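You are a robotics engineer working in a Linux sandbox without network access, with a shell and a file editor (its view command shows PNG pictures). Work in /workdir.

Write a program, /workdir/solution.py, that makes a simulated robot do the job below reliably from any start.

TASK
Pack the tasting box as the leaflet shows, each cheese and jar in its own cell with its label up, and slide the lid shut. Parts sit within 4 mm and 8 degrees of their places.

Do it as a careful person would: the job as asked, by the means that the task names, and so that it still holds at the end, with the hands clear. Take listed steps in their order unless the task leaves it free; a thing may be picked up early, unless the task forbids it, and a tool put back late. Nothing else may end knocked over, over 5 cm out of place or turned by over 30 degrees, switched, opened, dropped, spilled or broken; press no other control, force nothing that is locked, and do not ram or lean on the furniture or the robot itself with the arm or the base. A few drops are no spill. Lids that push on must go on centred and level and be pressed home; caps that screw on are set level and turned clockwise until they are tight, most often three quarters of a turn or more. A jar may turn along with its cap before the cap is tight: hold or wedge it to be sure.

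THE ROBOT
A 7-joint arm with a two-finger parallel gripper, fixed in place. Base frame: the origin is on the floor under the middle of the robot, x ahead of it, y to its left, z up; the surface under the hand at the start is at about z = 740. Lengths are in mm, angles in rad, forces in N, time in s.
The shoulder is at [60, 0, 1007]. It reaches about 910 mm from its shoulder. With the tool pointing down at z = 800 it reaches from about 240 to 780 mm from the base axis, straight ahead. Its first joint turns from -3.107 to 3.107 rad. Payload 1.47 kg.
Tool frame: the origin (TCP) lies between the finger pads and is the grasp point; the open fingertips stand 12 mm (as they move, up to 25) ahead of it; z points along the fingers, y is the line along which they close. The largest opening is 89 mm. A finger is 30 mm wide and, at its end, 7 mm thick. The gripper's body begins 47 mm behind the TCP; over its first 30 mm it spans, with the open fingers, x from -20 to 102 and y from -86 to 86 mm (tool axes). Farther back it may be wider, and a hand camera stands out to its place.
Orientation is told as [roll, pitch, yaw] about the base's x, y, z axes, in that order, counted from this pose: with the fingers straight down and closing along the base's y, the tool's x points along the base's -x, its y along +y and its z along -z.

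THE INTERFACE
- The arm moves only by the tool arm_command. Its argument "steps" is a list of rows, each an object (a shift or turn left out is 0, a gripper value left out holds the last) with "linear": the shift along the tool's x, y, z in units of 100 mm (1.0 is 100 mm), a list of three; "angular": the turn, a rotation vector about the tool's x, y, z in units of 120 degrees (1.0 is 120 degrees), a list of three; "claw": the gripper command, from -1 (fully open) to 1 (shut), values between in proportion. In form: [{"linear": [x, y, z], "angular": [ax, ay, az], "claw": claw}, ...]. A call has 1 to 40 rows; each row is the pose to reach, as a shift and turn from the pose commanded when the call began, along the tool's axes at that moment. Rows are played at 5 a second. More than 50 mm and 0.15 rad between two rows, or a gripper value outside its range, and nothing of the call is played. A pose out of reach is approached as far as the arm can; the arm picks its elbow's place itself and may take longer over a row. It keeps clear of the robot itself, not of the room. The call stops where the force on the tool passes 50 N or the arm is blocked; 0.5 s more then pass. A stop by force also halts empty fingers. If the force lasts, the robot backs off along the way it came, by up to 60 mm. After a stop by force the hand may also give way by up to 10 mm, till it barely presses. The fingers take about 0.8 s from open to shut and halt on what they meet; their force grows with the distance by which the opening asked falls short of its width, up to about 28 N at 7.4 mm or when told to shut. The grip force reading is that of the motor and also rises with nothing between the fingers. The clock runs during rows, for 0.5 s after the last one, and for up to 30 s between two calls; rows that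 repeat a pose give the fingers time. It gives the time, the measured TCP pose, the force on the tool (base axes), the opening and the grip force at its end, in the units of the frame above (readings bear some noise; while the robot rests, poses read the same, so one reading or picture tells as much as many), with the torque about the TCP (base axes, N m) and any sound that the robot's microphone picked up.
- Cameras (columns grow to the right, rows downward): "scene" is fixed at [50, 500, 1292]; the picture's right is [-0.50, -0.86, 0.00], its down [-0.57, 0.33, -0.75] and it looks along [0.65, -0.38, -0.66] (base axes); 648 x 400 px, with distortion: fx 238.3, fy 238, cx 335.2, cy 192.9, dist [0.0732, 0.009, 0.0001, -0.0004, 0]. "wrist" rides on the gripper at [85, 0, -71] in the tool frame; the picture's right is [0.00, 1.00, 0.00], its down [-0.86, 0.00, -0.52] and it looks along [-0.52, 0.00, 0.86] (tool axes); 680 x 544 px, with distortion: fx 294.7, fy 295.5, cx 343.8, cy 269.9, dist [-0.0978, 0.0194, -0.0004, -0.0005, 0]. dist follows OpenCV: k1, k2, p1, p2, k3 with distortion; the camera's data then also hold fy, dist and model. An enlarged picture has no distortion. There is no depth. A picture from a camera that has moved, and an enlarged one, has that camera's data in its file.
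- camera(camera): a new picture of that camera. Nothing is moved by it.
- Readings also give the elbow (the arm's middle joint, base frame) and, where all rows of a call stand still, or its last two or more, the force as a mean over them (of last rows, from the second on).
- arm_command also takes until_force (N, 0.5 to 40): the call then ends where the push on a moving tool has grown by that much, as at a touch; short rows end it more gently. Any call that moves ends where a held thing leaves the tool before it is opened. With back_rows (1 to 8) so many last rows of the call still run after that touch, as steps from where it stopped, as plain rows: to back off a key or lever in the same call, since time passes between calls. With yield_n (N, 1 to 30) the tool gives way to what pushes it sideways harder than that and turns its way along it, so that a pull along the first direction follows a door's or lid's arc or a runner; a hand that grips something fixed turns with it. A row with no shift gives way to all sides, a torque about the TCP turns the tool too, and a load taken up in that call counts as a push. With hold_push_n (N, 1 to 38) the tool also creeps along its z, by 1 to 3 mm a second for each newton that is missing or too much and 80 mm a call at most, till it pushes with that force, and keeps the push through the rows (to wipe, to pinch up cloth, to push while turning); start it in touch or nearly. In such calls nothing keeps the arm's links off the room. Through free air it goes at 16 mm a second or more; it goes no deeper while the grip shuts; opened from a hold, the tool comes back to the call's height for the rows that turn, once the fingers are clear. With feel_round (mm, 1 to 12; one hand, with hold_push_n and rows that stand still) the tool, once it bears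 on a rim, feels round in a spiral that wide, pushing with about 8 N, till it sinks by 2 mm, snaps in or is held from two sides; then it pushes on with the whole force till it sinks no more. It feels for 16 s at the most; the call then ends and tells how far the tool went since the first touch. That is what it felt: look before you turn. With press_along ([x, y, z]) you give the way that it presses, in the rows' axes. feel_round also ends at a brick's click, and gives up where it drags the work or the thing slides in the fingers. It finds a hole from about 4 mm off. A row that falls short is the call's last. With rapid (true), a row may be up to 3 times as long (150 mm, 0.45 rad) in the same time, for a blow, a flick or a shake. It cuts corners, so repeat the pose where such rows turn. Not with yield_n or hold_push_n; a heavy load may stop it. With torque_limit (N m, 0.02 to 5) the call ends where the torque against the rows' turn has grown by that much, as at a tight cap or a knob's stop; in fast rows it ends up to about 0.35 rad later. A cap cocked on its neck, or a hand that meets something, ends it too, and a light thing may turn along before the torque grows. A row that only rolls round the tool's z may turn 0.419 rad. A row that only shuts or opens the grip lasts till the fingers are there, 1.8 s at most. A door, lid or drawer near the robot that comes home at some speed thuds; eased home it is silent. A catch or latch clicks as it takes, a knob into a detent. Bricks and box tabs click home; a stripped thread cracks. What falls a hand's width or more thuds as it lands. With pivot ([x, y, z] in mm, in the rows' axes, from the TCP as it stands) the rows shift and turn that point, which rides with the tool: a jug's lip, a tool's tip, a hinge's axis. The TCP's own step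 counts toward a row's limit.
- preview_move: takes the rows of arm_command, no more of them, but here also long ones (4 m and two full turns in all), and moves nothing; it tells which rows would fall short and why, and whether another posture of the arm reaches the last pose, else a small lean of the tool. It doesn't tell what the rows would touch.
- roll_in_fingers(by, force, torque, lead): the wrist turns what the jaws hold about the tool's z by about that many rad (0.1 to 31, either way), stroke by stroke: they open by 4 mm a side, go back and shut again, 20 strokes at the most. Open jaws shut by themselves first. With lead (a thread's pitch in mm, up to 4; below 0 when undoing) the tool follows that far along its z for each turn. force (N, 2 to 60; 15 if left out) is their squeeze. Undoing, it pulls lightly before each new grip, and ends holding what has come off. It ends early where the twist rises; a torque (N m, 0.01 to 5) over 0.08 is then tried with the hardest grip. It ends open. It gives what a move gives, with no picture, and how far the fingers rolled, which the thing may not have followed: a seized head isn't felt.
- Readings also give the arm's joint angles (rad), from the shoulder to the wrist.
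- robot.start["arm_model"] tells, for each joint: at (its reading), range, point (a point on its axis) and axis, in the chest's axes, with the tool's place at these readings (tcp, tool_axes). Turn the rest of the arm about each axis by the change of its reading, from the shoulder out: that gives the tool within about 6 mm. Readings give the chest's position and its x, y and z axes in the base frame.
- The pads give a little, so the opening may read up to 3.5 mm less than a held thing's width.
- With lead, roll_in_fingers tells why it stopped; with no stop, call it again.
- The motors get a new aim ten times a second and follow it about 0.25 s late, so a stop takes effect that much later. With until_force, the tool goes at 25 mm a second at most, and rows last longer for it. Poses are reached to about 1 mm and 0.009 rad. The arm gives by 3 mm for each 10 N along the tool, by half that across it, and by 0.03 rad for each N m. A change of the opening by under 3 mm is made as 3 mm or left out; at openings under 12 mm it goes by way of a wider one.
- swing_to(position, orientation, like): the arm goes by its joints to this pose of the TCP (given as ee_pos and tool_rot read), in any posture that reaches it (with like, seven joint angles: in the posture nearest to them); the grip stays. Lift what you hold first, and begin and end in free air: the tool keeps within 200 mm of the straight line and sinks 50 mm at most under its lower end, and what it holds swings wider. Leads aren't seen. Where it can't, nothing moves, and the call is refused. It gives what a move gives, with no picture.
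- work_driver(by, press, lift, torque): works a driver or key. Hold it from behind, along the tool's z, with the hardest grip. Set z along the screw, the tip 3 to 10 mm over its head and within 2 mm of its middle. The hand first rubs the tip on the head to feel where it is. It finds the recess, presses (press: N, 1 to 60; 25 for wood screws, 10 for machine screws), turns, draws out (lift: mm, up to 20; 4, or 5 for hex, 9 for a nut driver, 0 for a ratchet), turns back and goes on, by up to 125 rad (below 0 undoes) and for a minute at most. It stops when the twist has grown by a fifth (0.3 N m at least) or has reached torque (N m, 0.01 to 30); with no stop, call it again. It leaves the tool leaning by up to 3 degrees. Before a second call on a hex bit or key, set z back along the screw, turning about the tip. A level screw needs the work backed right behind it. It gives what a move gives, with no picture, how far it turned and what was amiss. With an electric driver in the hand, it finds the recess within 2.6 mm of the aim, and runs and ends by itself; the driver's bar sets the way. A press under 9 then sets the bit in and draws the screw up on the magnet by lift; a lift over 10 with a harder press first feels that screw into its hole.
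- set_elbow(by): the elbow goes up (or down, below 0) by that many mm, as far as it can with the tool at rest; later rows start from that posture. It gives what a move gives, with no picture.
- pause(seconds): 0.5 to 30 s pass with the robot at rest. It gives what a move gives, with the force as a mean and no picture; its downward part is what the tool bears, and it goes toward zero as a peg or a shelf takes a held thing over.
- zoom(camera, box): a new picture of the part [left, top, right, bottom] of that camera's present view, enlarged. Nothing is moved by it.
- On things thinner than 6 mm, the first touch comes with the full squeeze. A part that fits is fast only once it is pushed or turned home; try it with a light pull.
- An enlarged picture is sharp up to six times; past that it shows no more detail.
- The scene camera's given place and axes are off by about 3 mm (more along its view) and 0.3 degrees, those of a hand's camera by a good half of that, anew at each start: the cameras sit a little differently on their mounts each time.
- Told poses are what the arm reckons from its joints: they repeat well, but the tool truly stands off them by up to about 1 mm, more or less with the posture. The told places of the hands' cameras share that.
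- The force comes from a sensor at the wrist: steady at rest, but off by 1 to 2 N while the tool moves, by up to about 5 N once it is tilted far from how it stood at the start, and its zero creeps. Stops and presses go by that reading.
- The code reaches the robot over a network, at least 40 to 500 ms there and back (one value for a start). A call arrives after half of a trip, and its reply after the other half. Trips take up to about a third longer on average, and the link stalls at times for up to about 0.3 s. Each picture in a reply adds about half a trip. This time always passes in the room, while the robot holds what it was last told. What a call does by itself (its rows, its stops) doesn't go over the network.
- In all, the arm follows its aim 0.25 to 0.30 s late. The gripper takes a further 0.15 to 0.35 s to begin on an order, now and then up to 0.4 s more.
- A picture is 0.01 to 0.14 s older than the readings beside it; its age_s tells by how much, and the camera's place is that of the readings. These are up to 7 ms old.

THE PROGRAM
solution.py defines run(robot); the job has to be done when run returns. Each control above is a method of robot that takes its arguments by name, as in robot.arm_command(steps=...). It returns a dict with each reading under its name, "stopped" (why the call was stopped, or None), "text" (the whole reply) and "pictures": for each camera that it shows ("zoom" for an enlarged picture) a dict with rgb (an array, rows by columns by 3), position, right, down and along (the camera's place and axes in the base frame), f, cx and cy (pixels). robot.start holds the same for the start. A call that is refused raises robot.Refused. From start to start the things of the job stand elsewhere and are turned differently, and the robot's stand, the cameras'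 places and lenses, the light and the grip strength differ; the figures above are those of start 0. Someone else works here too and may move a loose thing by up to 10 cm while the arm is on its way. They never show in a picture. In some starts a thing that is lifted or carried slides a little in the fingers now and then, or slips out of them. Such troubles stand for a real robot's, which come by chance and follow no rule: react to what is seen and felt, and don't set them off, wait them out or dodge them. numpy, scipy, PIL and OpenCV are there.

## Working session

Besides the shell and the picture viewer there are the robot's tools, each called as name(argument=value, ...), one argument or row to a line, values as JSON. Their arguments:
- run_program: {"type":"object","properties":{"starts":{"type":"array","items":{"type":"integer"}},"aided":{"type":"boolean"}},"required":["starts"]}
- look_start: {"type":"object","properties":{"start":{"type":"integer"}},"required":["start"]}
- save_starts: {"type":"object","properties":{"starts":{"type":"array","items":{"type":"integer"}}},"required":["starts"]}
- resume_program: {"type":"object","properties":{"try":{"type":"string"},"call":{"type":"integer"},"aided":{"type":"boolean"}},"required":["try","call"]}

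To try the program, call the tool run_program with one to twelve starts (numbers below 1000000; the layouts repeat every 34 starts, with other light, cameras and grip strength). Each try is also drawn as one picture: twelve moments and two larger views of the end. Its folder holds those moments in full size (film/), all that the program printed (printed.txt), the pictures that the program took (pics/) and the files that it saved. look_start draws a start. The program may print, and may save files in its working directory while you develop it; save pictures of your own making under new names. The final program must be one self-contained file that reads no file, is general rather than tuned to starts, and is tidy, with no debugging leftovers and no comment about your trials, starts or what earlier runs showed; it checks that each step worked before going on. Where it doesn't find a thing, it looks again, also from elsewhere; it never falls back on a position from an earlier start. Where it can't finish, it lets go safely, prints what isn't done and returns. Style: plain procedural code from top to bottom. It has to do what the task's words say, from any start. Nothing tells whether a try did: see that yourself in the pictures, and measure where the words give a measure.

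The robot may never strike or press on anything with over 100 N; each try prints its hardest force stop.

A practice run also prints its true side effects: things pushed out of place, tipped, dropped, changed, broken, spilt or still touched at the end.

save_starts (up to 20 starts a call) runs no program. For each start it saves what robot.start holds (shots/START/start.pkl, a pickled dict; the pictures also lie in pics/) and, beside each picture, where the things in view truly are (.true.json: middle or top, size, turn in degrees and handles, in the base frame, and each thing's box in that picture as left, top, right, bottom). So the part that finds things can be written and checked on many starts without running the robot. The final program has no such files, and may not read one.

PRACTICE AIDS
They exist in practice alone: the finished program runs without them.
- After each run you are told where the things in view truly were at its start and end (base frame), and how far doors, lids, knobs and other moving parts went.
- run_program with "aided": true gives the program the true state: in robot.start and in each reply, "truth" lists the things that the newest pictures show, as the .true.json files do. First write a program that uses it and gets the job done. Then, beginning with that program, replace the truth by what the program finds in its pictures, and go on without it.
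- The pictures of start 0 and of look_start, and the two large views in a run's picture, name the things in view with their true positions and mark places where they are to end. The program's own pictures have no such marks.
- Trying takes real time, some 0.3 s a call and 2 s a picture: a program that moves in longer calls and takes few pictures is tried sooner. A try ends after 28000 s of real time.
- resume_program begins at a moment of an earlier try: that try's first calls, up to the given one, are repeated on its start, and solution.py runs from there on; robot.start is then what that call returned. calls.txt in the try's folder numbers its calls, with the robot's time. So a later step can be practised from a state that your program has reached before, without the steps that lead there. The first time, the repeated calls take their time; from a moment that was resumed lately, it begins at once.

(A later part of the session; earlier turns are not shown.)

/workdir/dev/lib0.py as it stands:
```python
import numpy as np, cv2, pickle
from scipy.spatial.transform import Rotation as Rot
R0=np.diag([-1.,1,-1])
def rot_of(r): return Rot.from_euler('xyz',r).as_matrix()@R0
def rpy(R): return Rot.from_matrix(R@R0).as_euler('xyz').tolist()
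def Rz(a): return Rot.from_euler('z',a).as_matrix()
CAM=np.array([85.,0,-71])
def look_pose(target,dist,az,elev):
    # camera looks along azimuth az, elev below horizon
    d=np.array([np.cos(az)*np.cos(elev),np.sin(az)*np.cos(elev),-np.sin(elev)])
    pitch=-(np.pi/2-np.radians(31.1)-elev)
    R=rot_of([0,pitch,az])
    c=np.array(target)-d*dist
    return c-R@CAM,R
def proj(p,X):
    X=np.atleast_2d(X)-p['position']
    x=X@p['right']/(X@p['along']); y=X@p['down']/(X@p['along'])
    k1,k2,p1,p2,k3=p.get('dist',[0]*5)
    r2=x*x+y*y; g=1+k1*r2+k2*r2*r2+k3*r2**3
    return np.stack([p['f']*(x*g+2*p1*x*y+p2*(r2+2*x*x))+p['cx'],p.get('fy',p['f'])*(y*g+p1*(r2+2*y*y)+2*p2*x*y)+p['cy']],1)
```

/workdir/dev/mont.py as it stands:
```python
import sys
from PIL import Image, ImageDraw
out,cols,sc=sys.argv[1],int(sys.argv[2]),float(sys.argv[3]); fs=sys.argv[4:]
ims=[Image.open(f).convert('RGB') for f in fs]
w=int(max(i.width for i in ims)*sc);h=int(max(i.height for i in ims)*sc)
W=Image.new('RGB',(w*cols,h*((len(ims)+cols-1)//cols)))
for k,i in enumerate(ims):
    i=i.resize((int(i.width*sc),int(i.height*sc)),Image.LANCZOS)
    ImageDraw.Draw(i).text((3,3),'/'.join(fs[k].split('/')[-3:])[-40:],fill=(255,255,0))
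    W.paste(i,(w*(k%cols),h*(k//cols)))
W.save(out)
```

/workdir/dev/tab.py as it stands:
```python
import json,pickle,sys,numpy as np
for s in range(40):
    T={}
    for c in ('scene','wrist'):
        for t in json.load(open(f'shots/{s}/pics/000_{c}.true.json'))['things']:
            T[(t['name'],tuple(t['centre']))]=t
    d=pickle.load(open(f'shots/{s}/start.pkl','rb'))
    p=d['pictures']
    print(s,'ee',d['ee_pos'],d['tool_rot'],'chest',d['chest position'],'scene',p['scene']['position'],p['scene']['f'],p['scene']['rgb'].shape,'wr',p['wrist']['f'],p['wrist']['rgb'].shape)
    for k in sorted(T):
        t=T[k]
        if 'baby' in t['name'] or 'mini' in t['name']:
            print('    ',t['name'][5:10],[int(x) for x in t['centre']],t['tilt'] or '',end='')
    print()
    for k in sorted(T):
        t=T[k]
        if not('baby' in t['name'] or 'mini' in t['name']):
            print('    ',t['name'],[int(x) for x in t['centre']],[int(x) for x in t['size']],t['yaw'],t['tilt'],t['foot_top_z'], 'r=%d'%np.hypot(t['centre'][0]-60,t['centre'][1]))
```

View /workdir/dev/m.png

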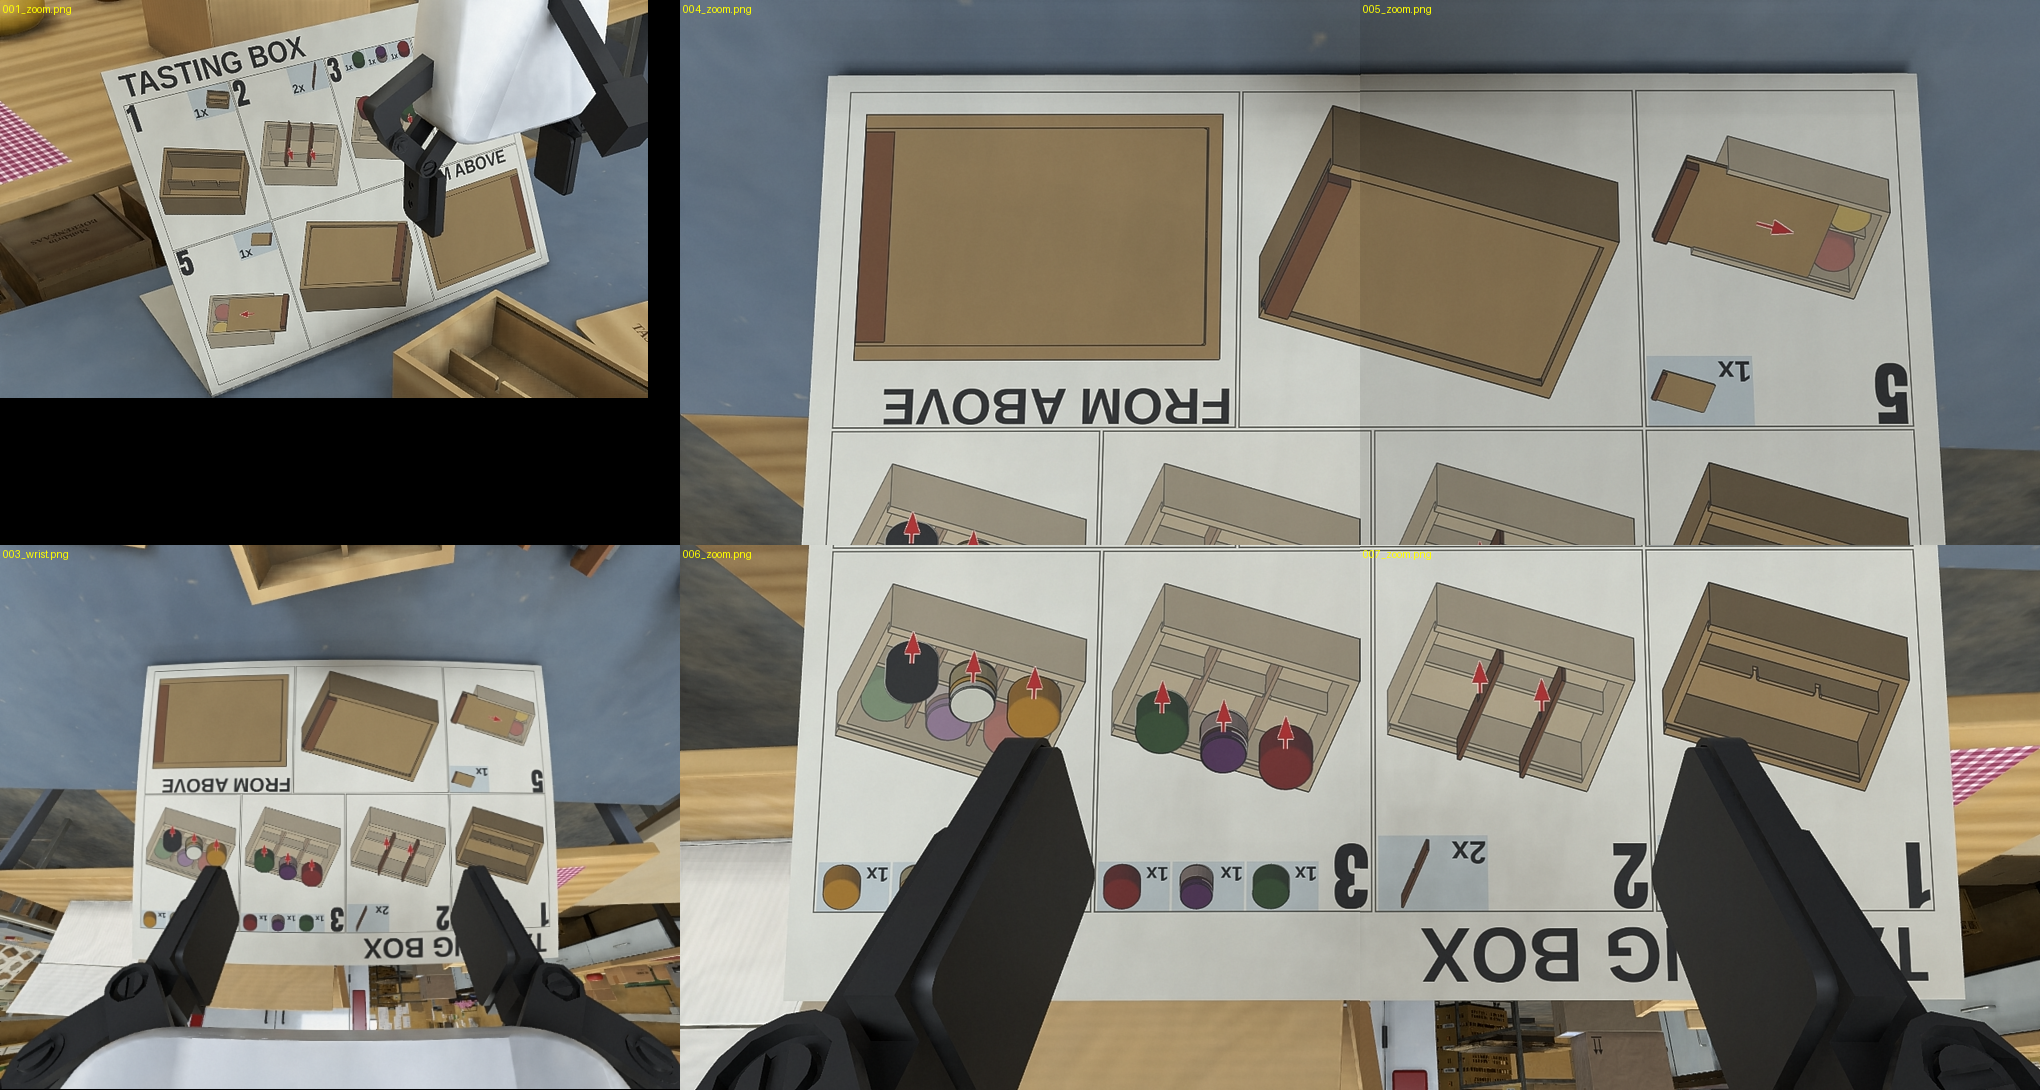

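View /workdir/dev/m2.png

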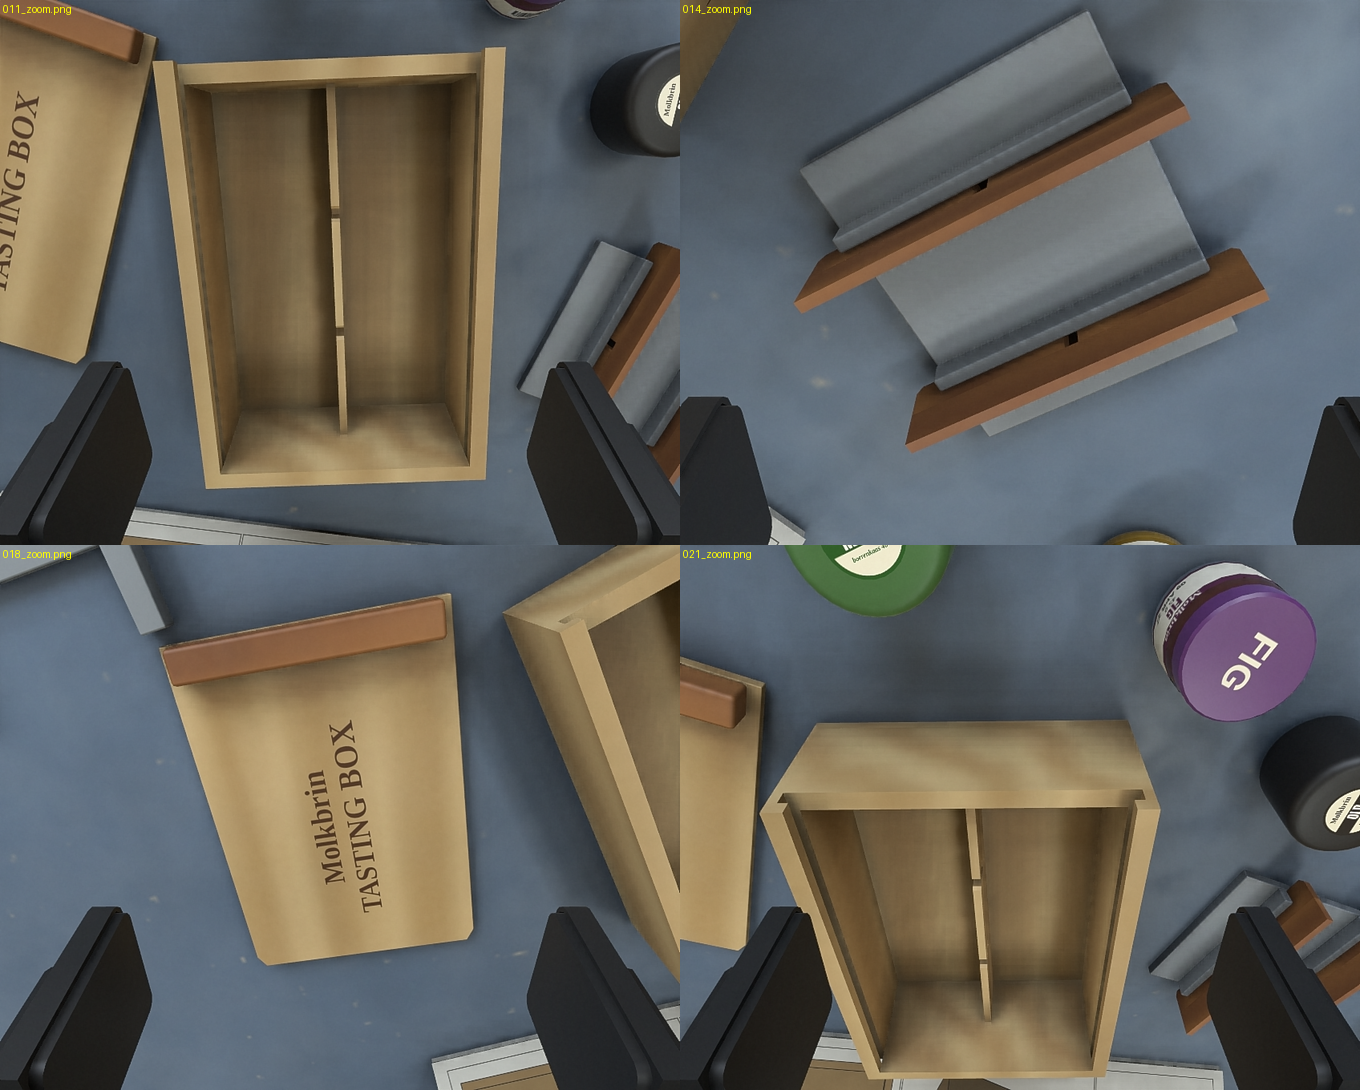

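```bash
cd /workdir
cat >> dev/lib0.py <<'E'
def goto(robot,st,p,R,claw=None,step=40,**kw):
    p0=np.array(st['ee_pos']);Ra=rot_of(st['tool_rot'])
    d=Ra.T@(np.array(p)-p0); w=Rot.from_matrix(Ra.T@R).as_rotvec()
    n=int(max(1,np.ceil(np.linalg.norm(d)/step),np.ceil(np.linalg.norm(w)/0.14)))
    rows=[]
    for i in range(1,n+1):
        row={'linear':(d*i/n/100).tolist(),'angular':(w*i/n/np.radians(120)).tolist()}
        if claw is not None: row['claw']=claw
        rows.append(row)
    return robot.arm_command(steps=rows,**kw)
def zoom_at(robot,pic,X,half,cam='wrist'):
    u,v=proj(pic,X)[0]; h,w=pic['rgb'].shape[:2]
    b=[u-half,v-half*h/w,u+half,v+half*h/w]
    return robot.zoom(camera=cam,box=[int(round(x)) for x in b])['pictures']['zoom']
E
cat dev/lib0.py > solution.py; cat >> solution.py <<'E'
def run(robot):
    T={t['name']:t for t in robot.start['truth']}
    B=T['open tasting box']; c=np.array(B['centre']); c[2]=740; a=np.radians(B['yaw']); W=lambda x,y,z: c+Rz(a)@np.array([x,y,z])
    out={}
    def go(p,R):
        r=robot.swing_to(position=list(map(float,p)),orientation=rpy(R)); return r
    def cam(): return robot.camera(camera='wrist')['pictures']['wrist']
    # end view
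    go(*look_pose(W(100,0,50)+[0,0,100],220,a+np.pi,0.6))
    go(*look_pose(W(100,0,75),200,a+np.pi,0.45))
    p=cam(); out['end']=[p,zoom_at(robot,p,W(100,0,40),130),zoom_at(robot,p,W(100,62,58),40),zoom_at(robot,p,W(100,-62,58),40)]
    go(*look_pose(W(100,0,50)+[0,0,100],220,a+np.pi,0.6))
    go(*look_pose(W(0,0,60)+[20,0,0],230,a+np.pi/2,0.95))
    p=cam(); out['side']=[p,zoom_at(robot,p,W(0,0,40),170),zoom_at(robot,p,W(31,0,30),40),zoom_at(robot,p,W(-80,55,55),50),zoom_at(robot,p,W(90,55,55),50)]
    go(*look_pose(W(0,0,60)+[20,0,0],230,a+np.pi/2,1.5))
    p=cam(); out['top']=[p,zoom_at(robot,p,W(0,0,40),170),zoom_at(robot,p,W(0,0,30),60)]
    L=T['sliding box lid']; c=np.array(L['centre']); c[2]=740; a=np.radians(L['yaw'])
    go(*look_pose(W(0,0,10)+[20,0,0],220,0,1.4))
    p=cam(); out['lidtop']=[p,zoom_at(robot,p,W(0,0,5),170)]
    r=go(*look_pose(W(0,0,40),230,0,0.6))
    p=cam(); out['lidside']=[p,zoom_at(robot,p,W(0,0,5),190),zoom_at(robot,p,W(88,65,8),40),zoom_at(robot,p,W(-88,65,8),40)]
    # fingers
    S=robot.start['pictures']['scene']
    go([420,50,1000],rot_of([0,0,0]))
    X=np.array([400,-130,1010.]); 
    d=X-S['position']; az=np.arctan2(d[1],d[0]); el=np.arctan2(-d[2],np.hypot(d[0],d[1]))
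    print(az,el)
    R=rot_of([0,-el*0.7,az-np.pi]) if False else rot_of([0,el*0.6,az-np.pi])
    r=go(X,R); print(r['text'])
    for claw in (-1,-0.15,0.9,1):
        r=robot.arm_command(steps=[{'claw':claw}]*3); print(r['text']); print(r['pictures'].keys())
        out['f%g'%claw]=[r['pictures'].get('wrist'),zoom_at(robot,S,X+R[:,2]*-20,70,'scene'),{k:v for k,v in r.items() if k!='pictures'}]
    pickle.dump(out,open('geo.pkl','wb'))
E
```

```text
(no output)
```

run_program(
  starts=[14],
  aided=true,
)

```text
start 14: the program ran to its end; ended at 38 s after 35 calls; force stops 0; side effects: none; picture: runs/005_start14/film.png
truly, at the start (base frame, mm): open tasting box middle [558.0, 108.0, 773.0], turned -89.0 degrees; cross divider middle [641.0, 357.0, 761.0], turned -84.0 degrees; cross divider middle [647.0, 298.0, 761.0], turned -84.0 degrees; baby chilli cheese middle [490.0, 298.0, 760.0], turned 177.0 degrees; mini fig jam jar middle [703.0, 178.0, 762.0], turned 75.0 degrees; baby nettle cheese middle [636.0, 450.0, 760.0], turned -145.0 degrees; baby young cheese middle [403.0, 87.0, 760.0], turned 146.0 degrees; mini mustard jar middle [425.0, 200.0, 762.0], turned 115.0 degrees; baby old cheese middle [395.0, 303.0, 760.0], turned -87.0 degrees; sliding box lid middle [582.0, -117.0, 749.0], turned 94.0 degrees; divider block middle [644.0, 327.0, 748.0], turned -84.0 degrees
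truly, at the end (base frame, mm): open tasting box middle [558.0, 108.0, 773.0], turned -89.0 degrees; cross divider middle [641.0, 357.0, 761.0], turned -84.0 degrees; cross divider middle [647.0, 298.0, 761.0], turned -84.0 degrees; baby chilli cheese middle [490.0, 298.0, 760.0], turned 177.0 degrees; mini fig jam jar middle [703.0, 178.0, 762.0], turned 75.0 degrees; baby nettle cheese middle [636.0, 450.0, 760.0], turned -145.0 degrees; baby young cheese middle [403.0, 87.0, 760.0], turned 146.0 degrees; mini mustard jar middle [425.0, 200.0, 762.0], turned 115.0 degrees; baby old cheese middle [395.0, 303.0, 760.0], turned -87.0 degrees; sliding box lid middle [582.0, -117.0, 749.0], turned 94.0 degrees; lid rest middle [450.0, -190.0, 747.0], turned -90.0 degrees
1.5707963267948966 0.8738368192446249
clock: 29.7
ee_pos: [399.8, -129.4, 1010.1]
tool_rot: [0.0, 0.522, -1.575]
wrist_force: [0.6, 0.2, 0.5]
wrist_torque: [-0.06, 0.06, 0.04]
gripper_width: 88.7
finger_force: 0.0
joint angles: [0.696, -0.496, -1.138, 2.136, 0.044, 1.417, -1.925]
elbow: [-0.9, -112.9, 1274.9]
chest position: [0.1, -0.1, 1006.8]
chest axes: [[1.0, 0.0, 0.0], [0.0, 1.0, 0.0], [0.0, 0.0, 1.0]]
clock: 31.1
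ee_pos: [399.8, -129.4, 1010.1]
tool_rot: [0.0, 0.522, -1.576]
wrist_force: [0.6, 0.1, 0.6]
mean force: [0.54, 0.28, 0.55]
wrist_torque: [-0.06, 0.07, 0.05]
gripper_width: 88.7
finger_force: 0.1
joint angles: [0.696, -0.496, -1.138, 2.136, 0.044, 1.417, -1.923]
elbow: [-0.9, -112.9, 1274.9]
joints allow a turn about the tool's z of: [5.236, -2.269]
chest position: [0.1, -0.1, 1006.8]
chest axes: [[1.0, 0.0, 0.0], [0.0, 1.0, 0.0], [0.0, 0.0, 1.0]]
dict_keys([])
clock: 33.4
ee_pos: [399.7, -129.5, 1010.1]
tool_rot: [0.0, 0.522, -1.571]
wrist_force: [0.6, 0.2, 0.5]
mean force: [0.5, 0.23, 0.55]
wrist_torque: [-0.05, 0.06, 0.04]
gripper_width: 50.8
finger_force: 0.1
joint angles: [0.7, -0.494, -1.14, 2.135, 0.044, 1.419, -1.929]
elbow: [-1.1, -114.2, 1274.9]
joints allow a turn about the tool's z of: [5.236, -2.269]
chest position: [0.1, -0.1, 1006.8]
chest axes: [[1.0, 0.0, 0.0], [0.0, 1.0, 0.0], [0.0, 0.0, 1.0]]
dict_keys([])
clock: 35.5
ee_pos: [399.7, -129.5, 1010.1]
tool_rot: [0.0, 0.522, -1.571]
wrist_force: [0.6, 0.2, 0.6]
mean force: [0.51, 0.22, 0.55]
wrist_torque: [-0.06, 0.06, 0.04]
gripper_width: 4.7
finger_force: 0.1
joint angles: [0.7, -0.494, -1.14, 2.135, 0.044, 1.419, -1.929]
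elbow: [-1.1, -114.2, 1274.9]
joints allow a turn about the tool's z of: [5.236, -2.269]
chest position: [0.1, -0.1, 1006.8]
chest axes: [[1.0, 0.0, 0.0], [0.0, 1.0, 0.0], [0.0, 0.0, 1.0]]
dict_keys([])
clock: 37.5
ee_pos: [399.7, -129.5, 1010.1]
tool_rot: [0.0, 0.522, -1.571]
wrist_force: [0.5, 0.2, 0.5]
mean force: [0.53, 0.25, 0.52]
wrist_torque: [-0.05, 0.06, 0.04]
gripper_width: 0.0
finger_force: 17.3
joint angles: [0.7, -0.494, -1.14, 2.135, 0.044, 1.419, -1.929]
elbow: [-1.1, -114.2, 1274.9]
joints allow a turn about the tool's z of: [5.236, -2.269]
chest position: [0.1, -0.1, 1006.8]
chest axes: [[1.0, 0.0, 0.0], [0.0, 1.0, 0.0], [0.0, 0.0, 1.0]]
dict_keys([])
```

```bash
cd /workdir; ls runs/005_start14 runs/005_start14/pics | grep -v json | tr '\n' ' '; python3 - <<'E'
import pickle
from PIL import Image
o=pickle.load(open('runs/005_start14/geo.pkl','rb'))
import os; os.makedirs('dev/g',exist_ok=True)
for k,v in o.items():
    for i,p in enumerate(v):
        if p and 'rgb' in p: Image.fromarray(p['rgb']).save(f'dev/g/{k}{i}.png')
E
cd dev/g; python3 ../mont.py ../m.png 3 1 end1.png end2.png end3.png side1.png side2.png side3.png side4.png top1.png top2.png; python3 ../mont.py ../m2.png 3 1 lidtop1.png lidside1.png lidside2.png lidside3.png f-11.png f-0.151.png f0.91.png f11.png
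```

```text
runs/005_start14: calls.txt film film.png geo.pkl pics printed.txt solution.py  runs/005_start14/pics: 000_scene.png 000_wrist.png 004_wrist.png 005_zoom.png 006_zoom.png 007_zoom.png 011_wrist.png 012_zoom.png 013_zoom.png 014_zoom.png 015_zoom.png 017_wrist.png 018_zoom.png 019_zoom.png 022_wrist.png 023_zoom.png 025_wrist.png 026_zoom.png 027_zoom.png 028_zoom.png 034_zoom.png 036_zoom.png 039_zoom.png 041_zoom.png 
```

View /workdir/dev/m.png

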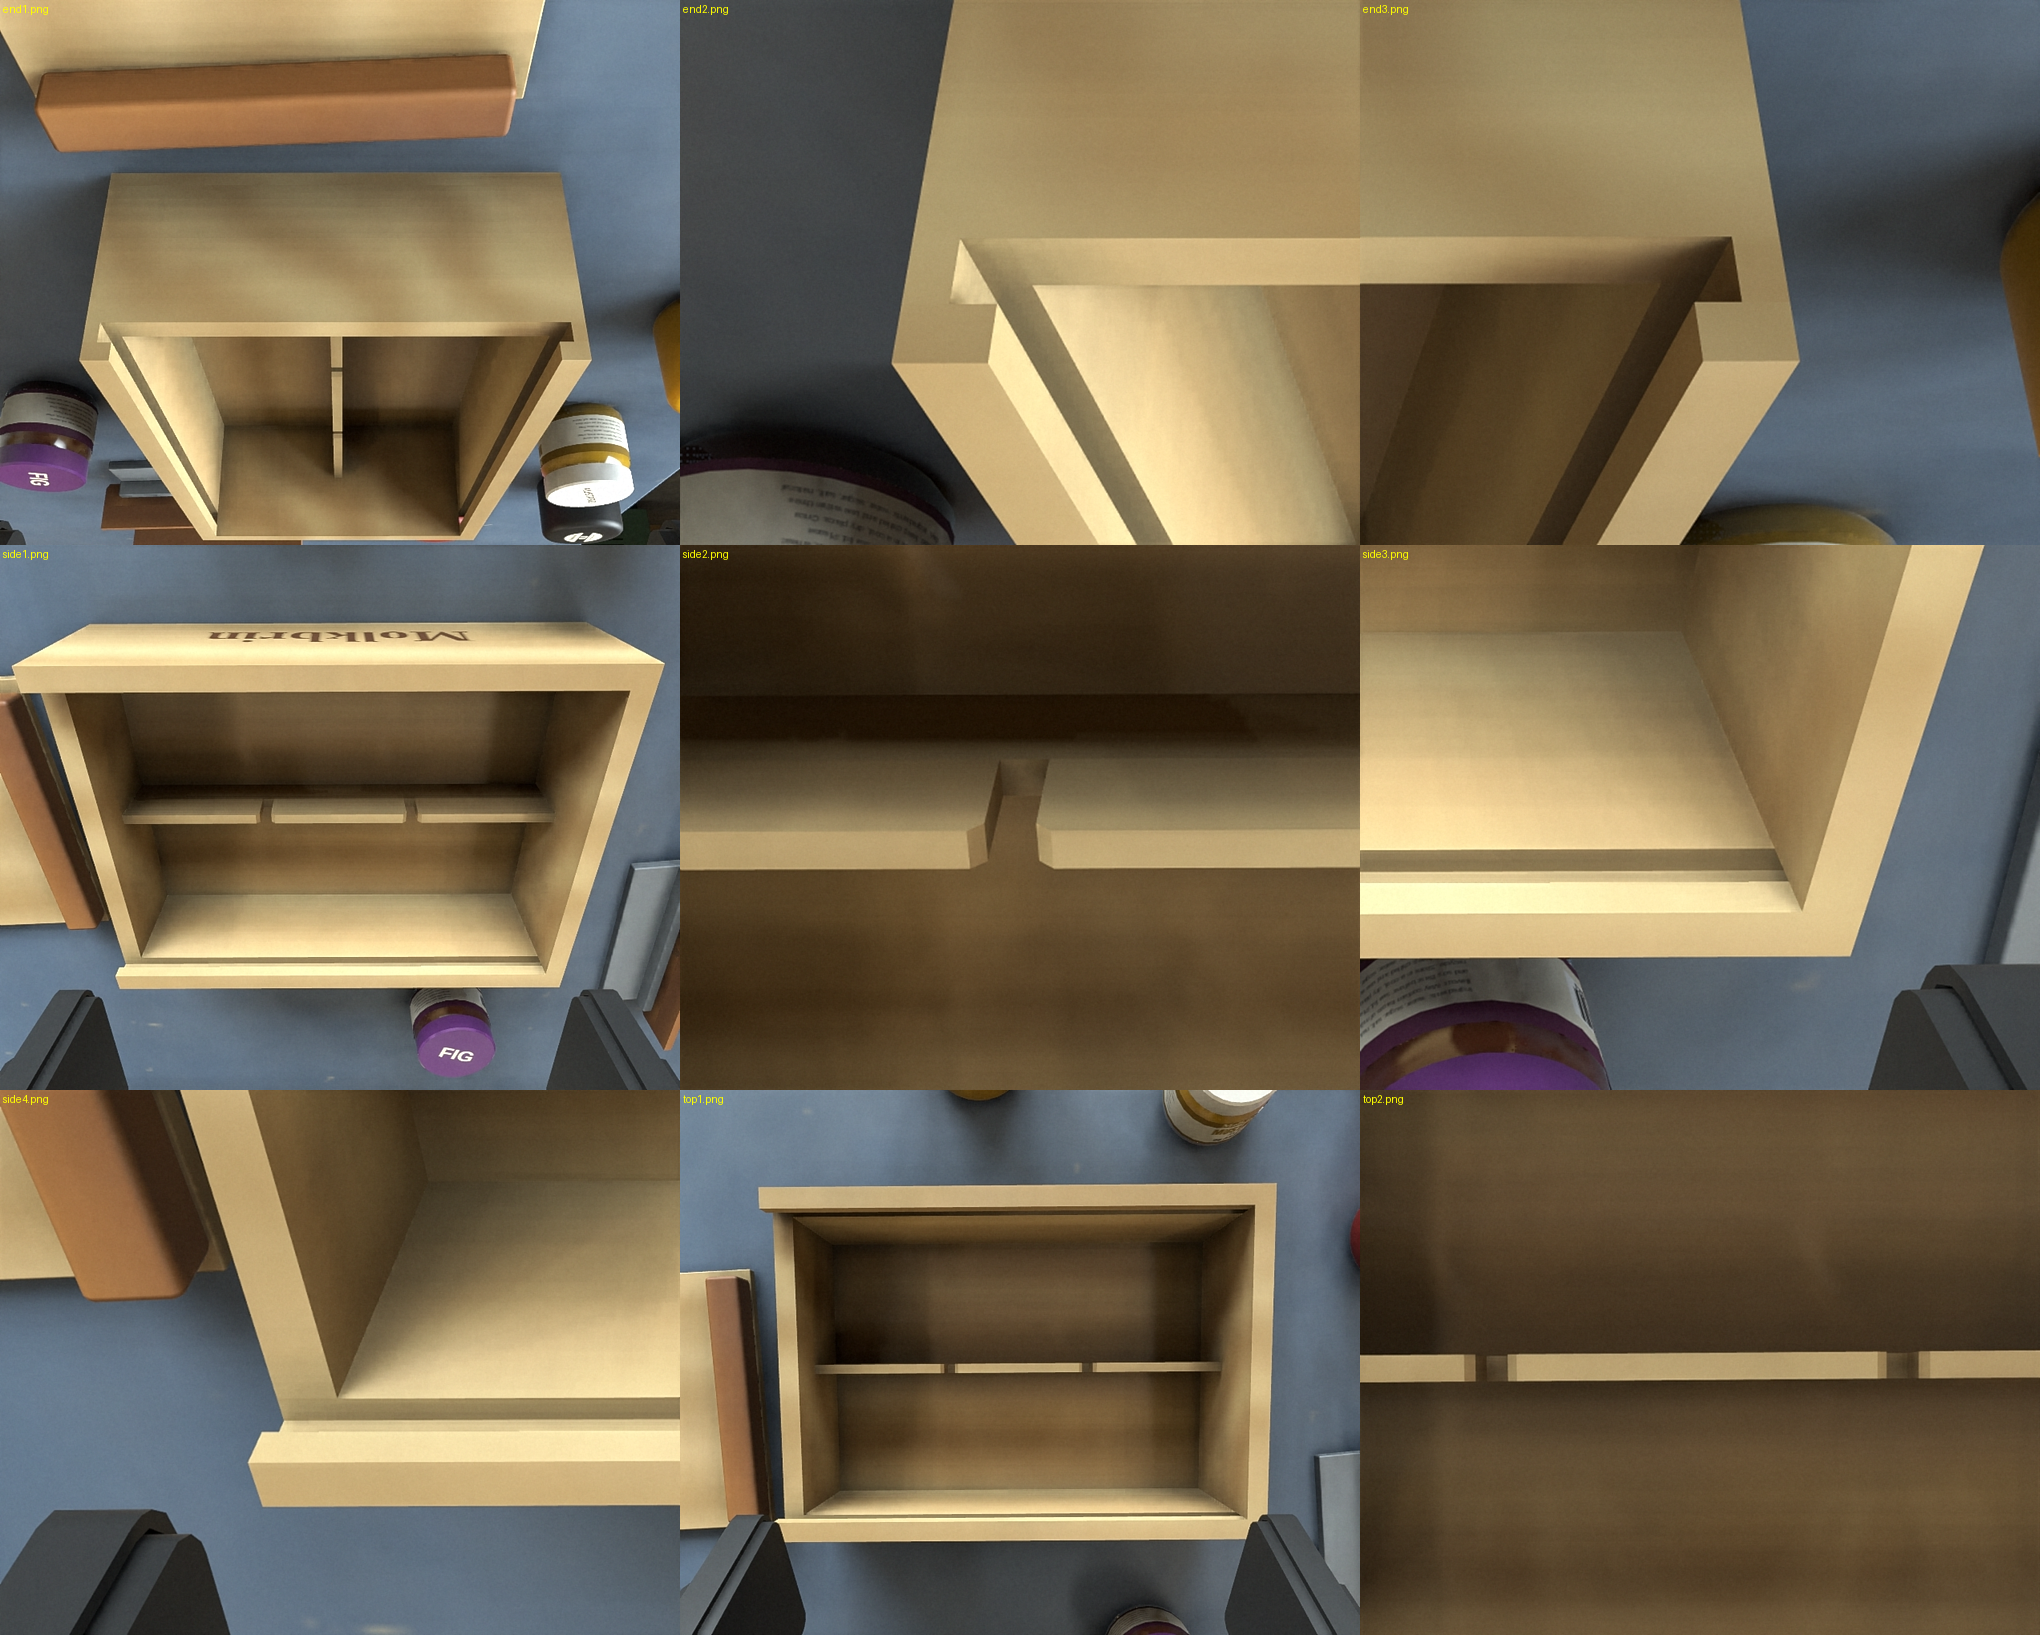

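View /workdir/dev/m2.png

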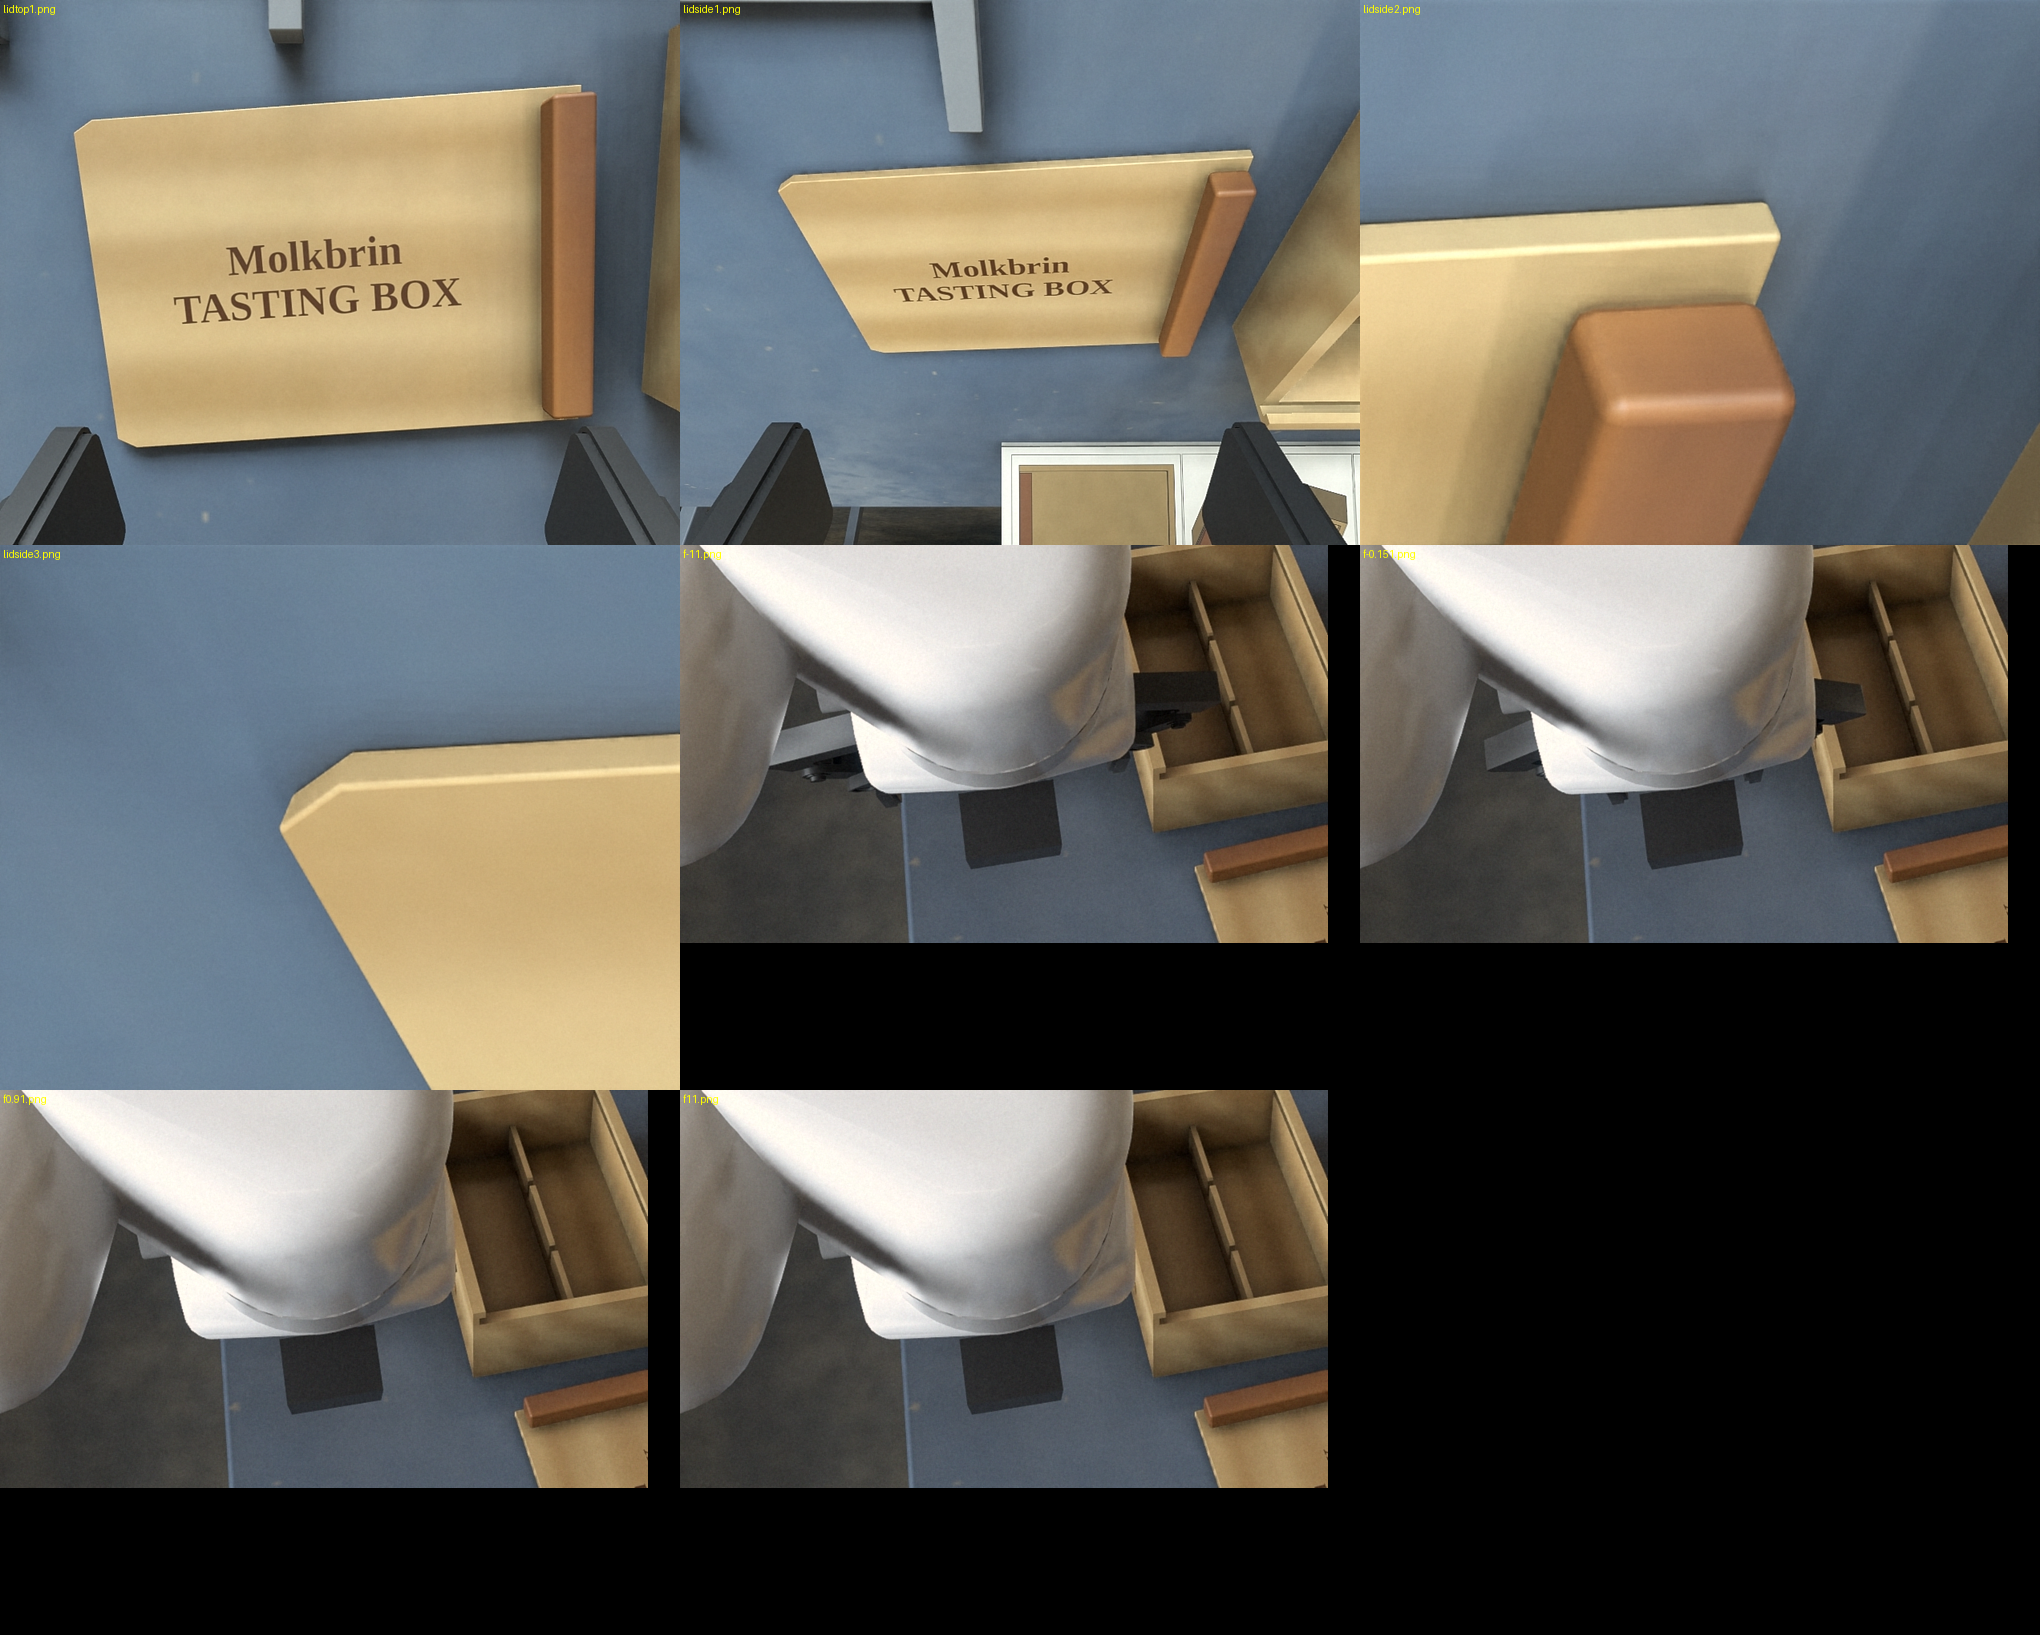

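```bash
cd /workdir; cat > dev/meas.py <<'E'
import pickle,sys; sys.path.insert(0,'dev')
from lib0 import *
from scipy.optimize import least_squares
o=pickle.load(open('runs/005_start14/geo.pkl','rb'))
def ray(p,u,v):
    return p['along']+(u-p['cx'])/p['f']*p['right']+(v-p['cy'])/p['f']*p['down']
def pnp(obs,c,yaw):
    def res(x):
        R=Rot.from_rotvec(x[3:]).as_matrix()
        return np.concatenate([proj(p,x[:3]+R@np.array(X))[0]-uv for p,X,uv in obs])
    s=least_squares(res,[*c,0,0,np.radians(yaw)]); print('pose',s.x[:3].round(2),np.degrees(Rot.from_rotvec(s.x[3:]).as_euler('xyz')).round(2),np.abs(s.fun).max().round(2))
    R=Rot.from_rotvec(s.x[3:]).as_matrix(); t=s.x[:3]
    def hit(p,u,v,ax,val):
        O=R.T@(p['position']-t); d=R.T@ray(p,u,v); return (O+d*(val-O[ax])/d[ax]).round(2)
    return hit
e=o['end']
hit=pnp([(e[1],(100,70,0),(111,174)),(e[1],(100,-70,0),(560,173)),(e[2],(100,70,66),(212,363)),(e[3],(100,-70,66),(439,360)),(e[1],(-100,70,66),(207,540)),(e[1],(-100,-70,66),(474,540))],(558,108,740),-89)
for u,v in [(308,363),(316,304),(271,303),(281,239)]: print(hit(e[2],u,v,0,100))
for u,v in [(343,361),(335,302),(381,301),(371,237)]: print(hit(e[3],u,v,0,100))
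print('lowwall inner',hit(e[2],353,286,1,62))
e=o['side']
hit=pnp([(e[1],(100,-70,66),(13,121)),(e[1],(-100,-70,66),(664,118)),(e[1],(100,-70,0),(90,80)),(e[1],(-100,-70,0),(585,78)),(e[3],(-100,70,66),(491,411)),(e[4],(100,70,66),(262,416))],(558,108,740),-89)
print('inner corner',hit(e[3],442,366,2,66),'floor',hit(e[3],324,87,1,62),hit(e[4],428,90,1,62))
for u,v in [(100,286),(288,285),(305,277),(322,214),(369,213),(357,277),(372,284)]: print('slot',hit(e[2],u,v,1,-2))
for u,v in [(100,324),(291,323),(375,322)]: print('slot far',hit(e[2],u,v,1,2))
e=o['lidside']
e2=o['lidtop']
def tri(a,b):
    A=np.zeros((3,3));B=np.zeros(3)
    for p,u,v in (a,b):
        d=ray(p,u,v);d/=np.linalg.norm(d);M=np.eye(3)-np.outer(d,d);A+=M;B+=M@p['position']
    X=np.linalg.solve(A,B); return (Rz(np.radians(94)).T@(X-[582,-117,740])).round(1)
def hz(p,u,v,z):
    d=ray(p,u,v);X=p['position']+d*(740+z-p['position'][2])/d[2];return (Rz(np.radians(94)).T@(X-[582,-117,740])).round(1)
for u,v in [(74,133),(93,121),(581,87),(118,438),(137,447)]: print('lid',hz(e2[1],u,v,5))
for u,v in [(556,96),(596,93),(555,417),(593,414)]: print('handle',hz(e2[1],u,v,19))
print(tri((e2[1],93,121),(e[3],340,243)),tri((e2[1],74,133),(e[3],280,283)),tri((e2[1],581,87),(e[2],420,238)))
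print('plate bottom',hz(e[2],406,202,0),'top',hz(e[2],420,238,5),'handle base',hz(e[2],213,313,5),hz(e[2],398,304,5),'top',hz(e[2],240,408,19),hz(e[2],436,400,19))
E
python3 dev/meas.py
```

```text
pose [558.21 106.01 741.08] [ -0.19  -0.18 -88.45] 1.92
[100.    61.97  66.  ]
[100.    62.07  60.38]
[100.    65.89  60.28]
[100.    65.94  54.02]
[100.   -62.08  66.08]
[100.   -62.12  60.48]
[100.   -65.99  60.39]
[100.   -65.97  54.15]
lowwall inner [91.86 62.   54.02]
pose [556.91 107.88 742.38] [ 4.000e-02 -8.000e-02 -8.878e+01] 0.62
inner corner [-91.91  61.8   66.  ] floor [-92.52  62.     4.8 ] [92.28 62.    4.25]
slot [53.   -2.   34.96]
slot [35.19 -2.   34.91]
slot [33.77 -2.   33.3 ]
slot [33.61 -2.   19.85]
slot [28.94 -2.   19.67]
slot [28.81 -2.   33.34]
slot [27.24 -2.   34.77]
slot far [53.52  2.   35.08]
slot far [35.25  2.   35.04]
slot far [27.23  2.   34.91]
lid [-97.2  61.9   5. ]
lid [-89.3  65.7   5. ]
lid [96.  64.8  5. ]
lid [-97.3 -61.    5. ]
lid [-89.9 -65.5   5. ]
handle [81.2 59.4 19. ]
handle [95.3 59.4 19. ]
handle [ 80.4 -59.5  19. ]
handle [ 95.2 -59.3  19. ]
[-89.5  65.8   4.6] [-97.1  61.9   4.5] [96.6 65.1  3.9]
plate bottom [96.3 65.8  0. ] top [96.1 65.8  5. ] handle base [80.9 59.4  5. ] [96.4 59.3  5. ] top [79.7 60.8 19. ] [95.4 60.6 19. ]
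```

```bash
cd /workdir
python3 - <<'E'
import json,sys,pickle; sys.path.insert(0,'dev')
from lib0 import *
from PIL import Image
p=json.load(open('runs/004_start0/pics/003_wrist.json')); p={k:np.array(v) if isinstance(v,list) else v for k,v in p.items()}
im=np.array(Image.open('runs/004_start0/pics/003_wrist.png').convert('RGB'))
z=json.load(open('runs/004_start0/pics/006_zoom.json')); z={k:np.array(v) if isinstance(v,list) else v for k,v in z.items()}
zi=np.array(Image.open('runs/004_start0/pics/006_zoom.png').convert('RGB'))
outs=[]
for q,i in ((z,zi),):
  for xx in (15,):
    q=dict(q); q.update(position=np.array([85,0,-71.]),right=np.array([0,1,0.]),down=np.array([-.8562,0,-.5168]),along=np.array([-.5168,0,.8562]))
    Y,Z=np.meshgrid(np.arange(-80,-30,.1),np.arange(-50,20,.1))
    uv=proj(q,np.stack([Y*0+xx,Y,Z],-1).reshape(-1,3)).reshape(*Y.shape,2).astype('f4')
    o=cv2.remap(i,uv[...,0],uv[...,1],cv2.INTER_LINEAR); o=(255*(o/255.)**.5).astype('u1')
    for y in range(-80,-30,5): cv2.line(o,((y+80)*10,0),((y+80)*10,700),(255,0,0),1); cv2.putText(o,str(y),((y+80)*10,12),0,.4,(255,255,0))
    for zz in range(-50,20,5): cv2.line(o,(0,(zz+50)*10),(500,(zz+50)*10),(255,0,0),1); cv2.putText(o,str(zz),(0,(zz+50)*10),0,.4,(255,255,0))
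    outs.append(o)
Image.fromarray(np.hstack(outs)).save('dev/m.png')
E
```

```text
(no output)
```

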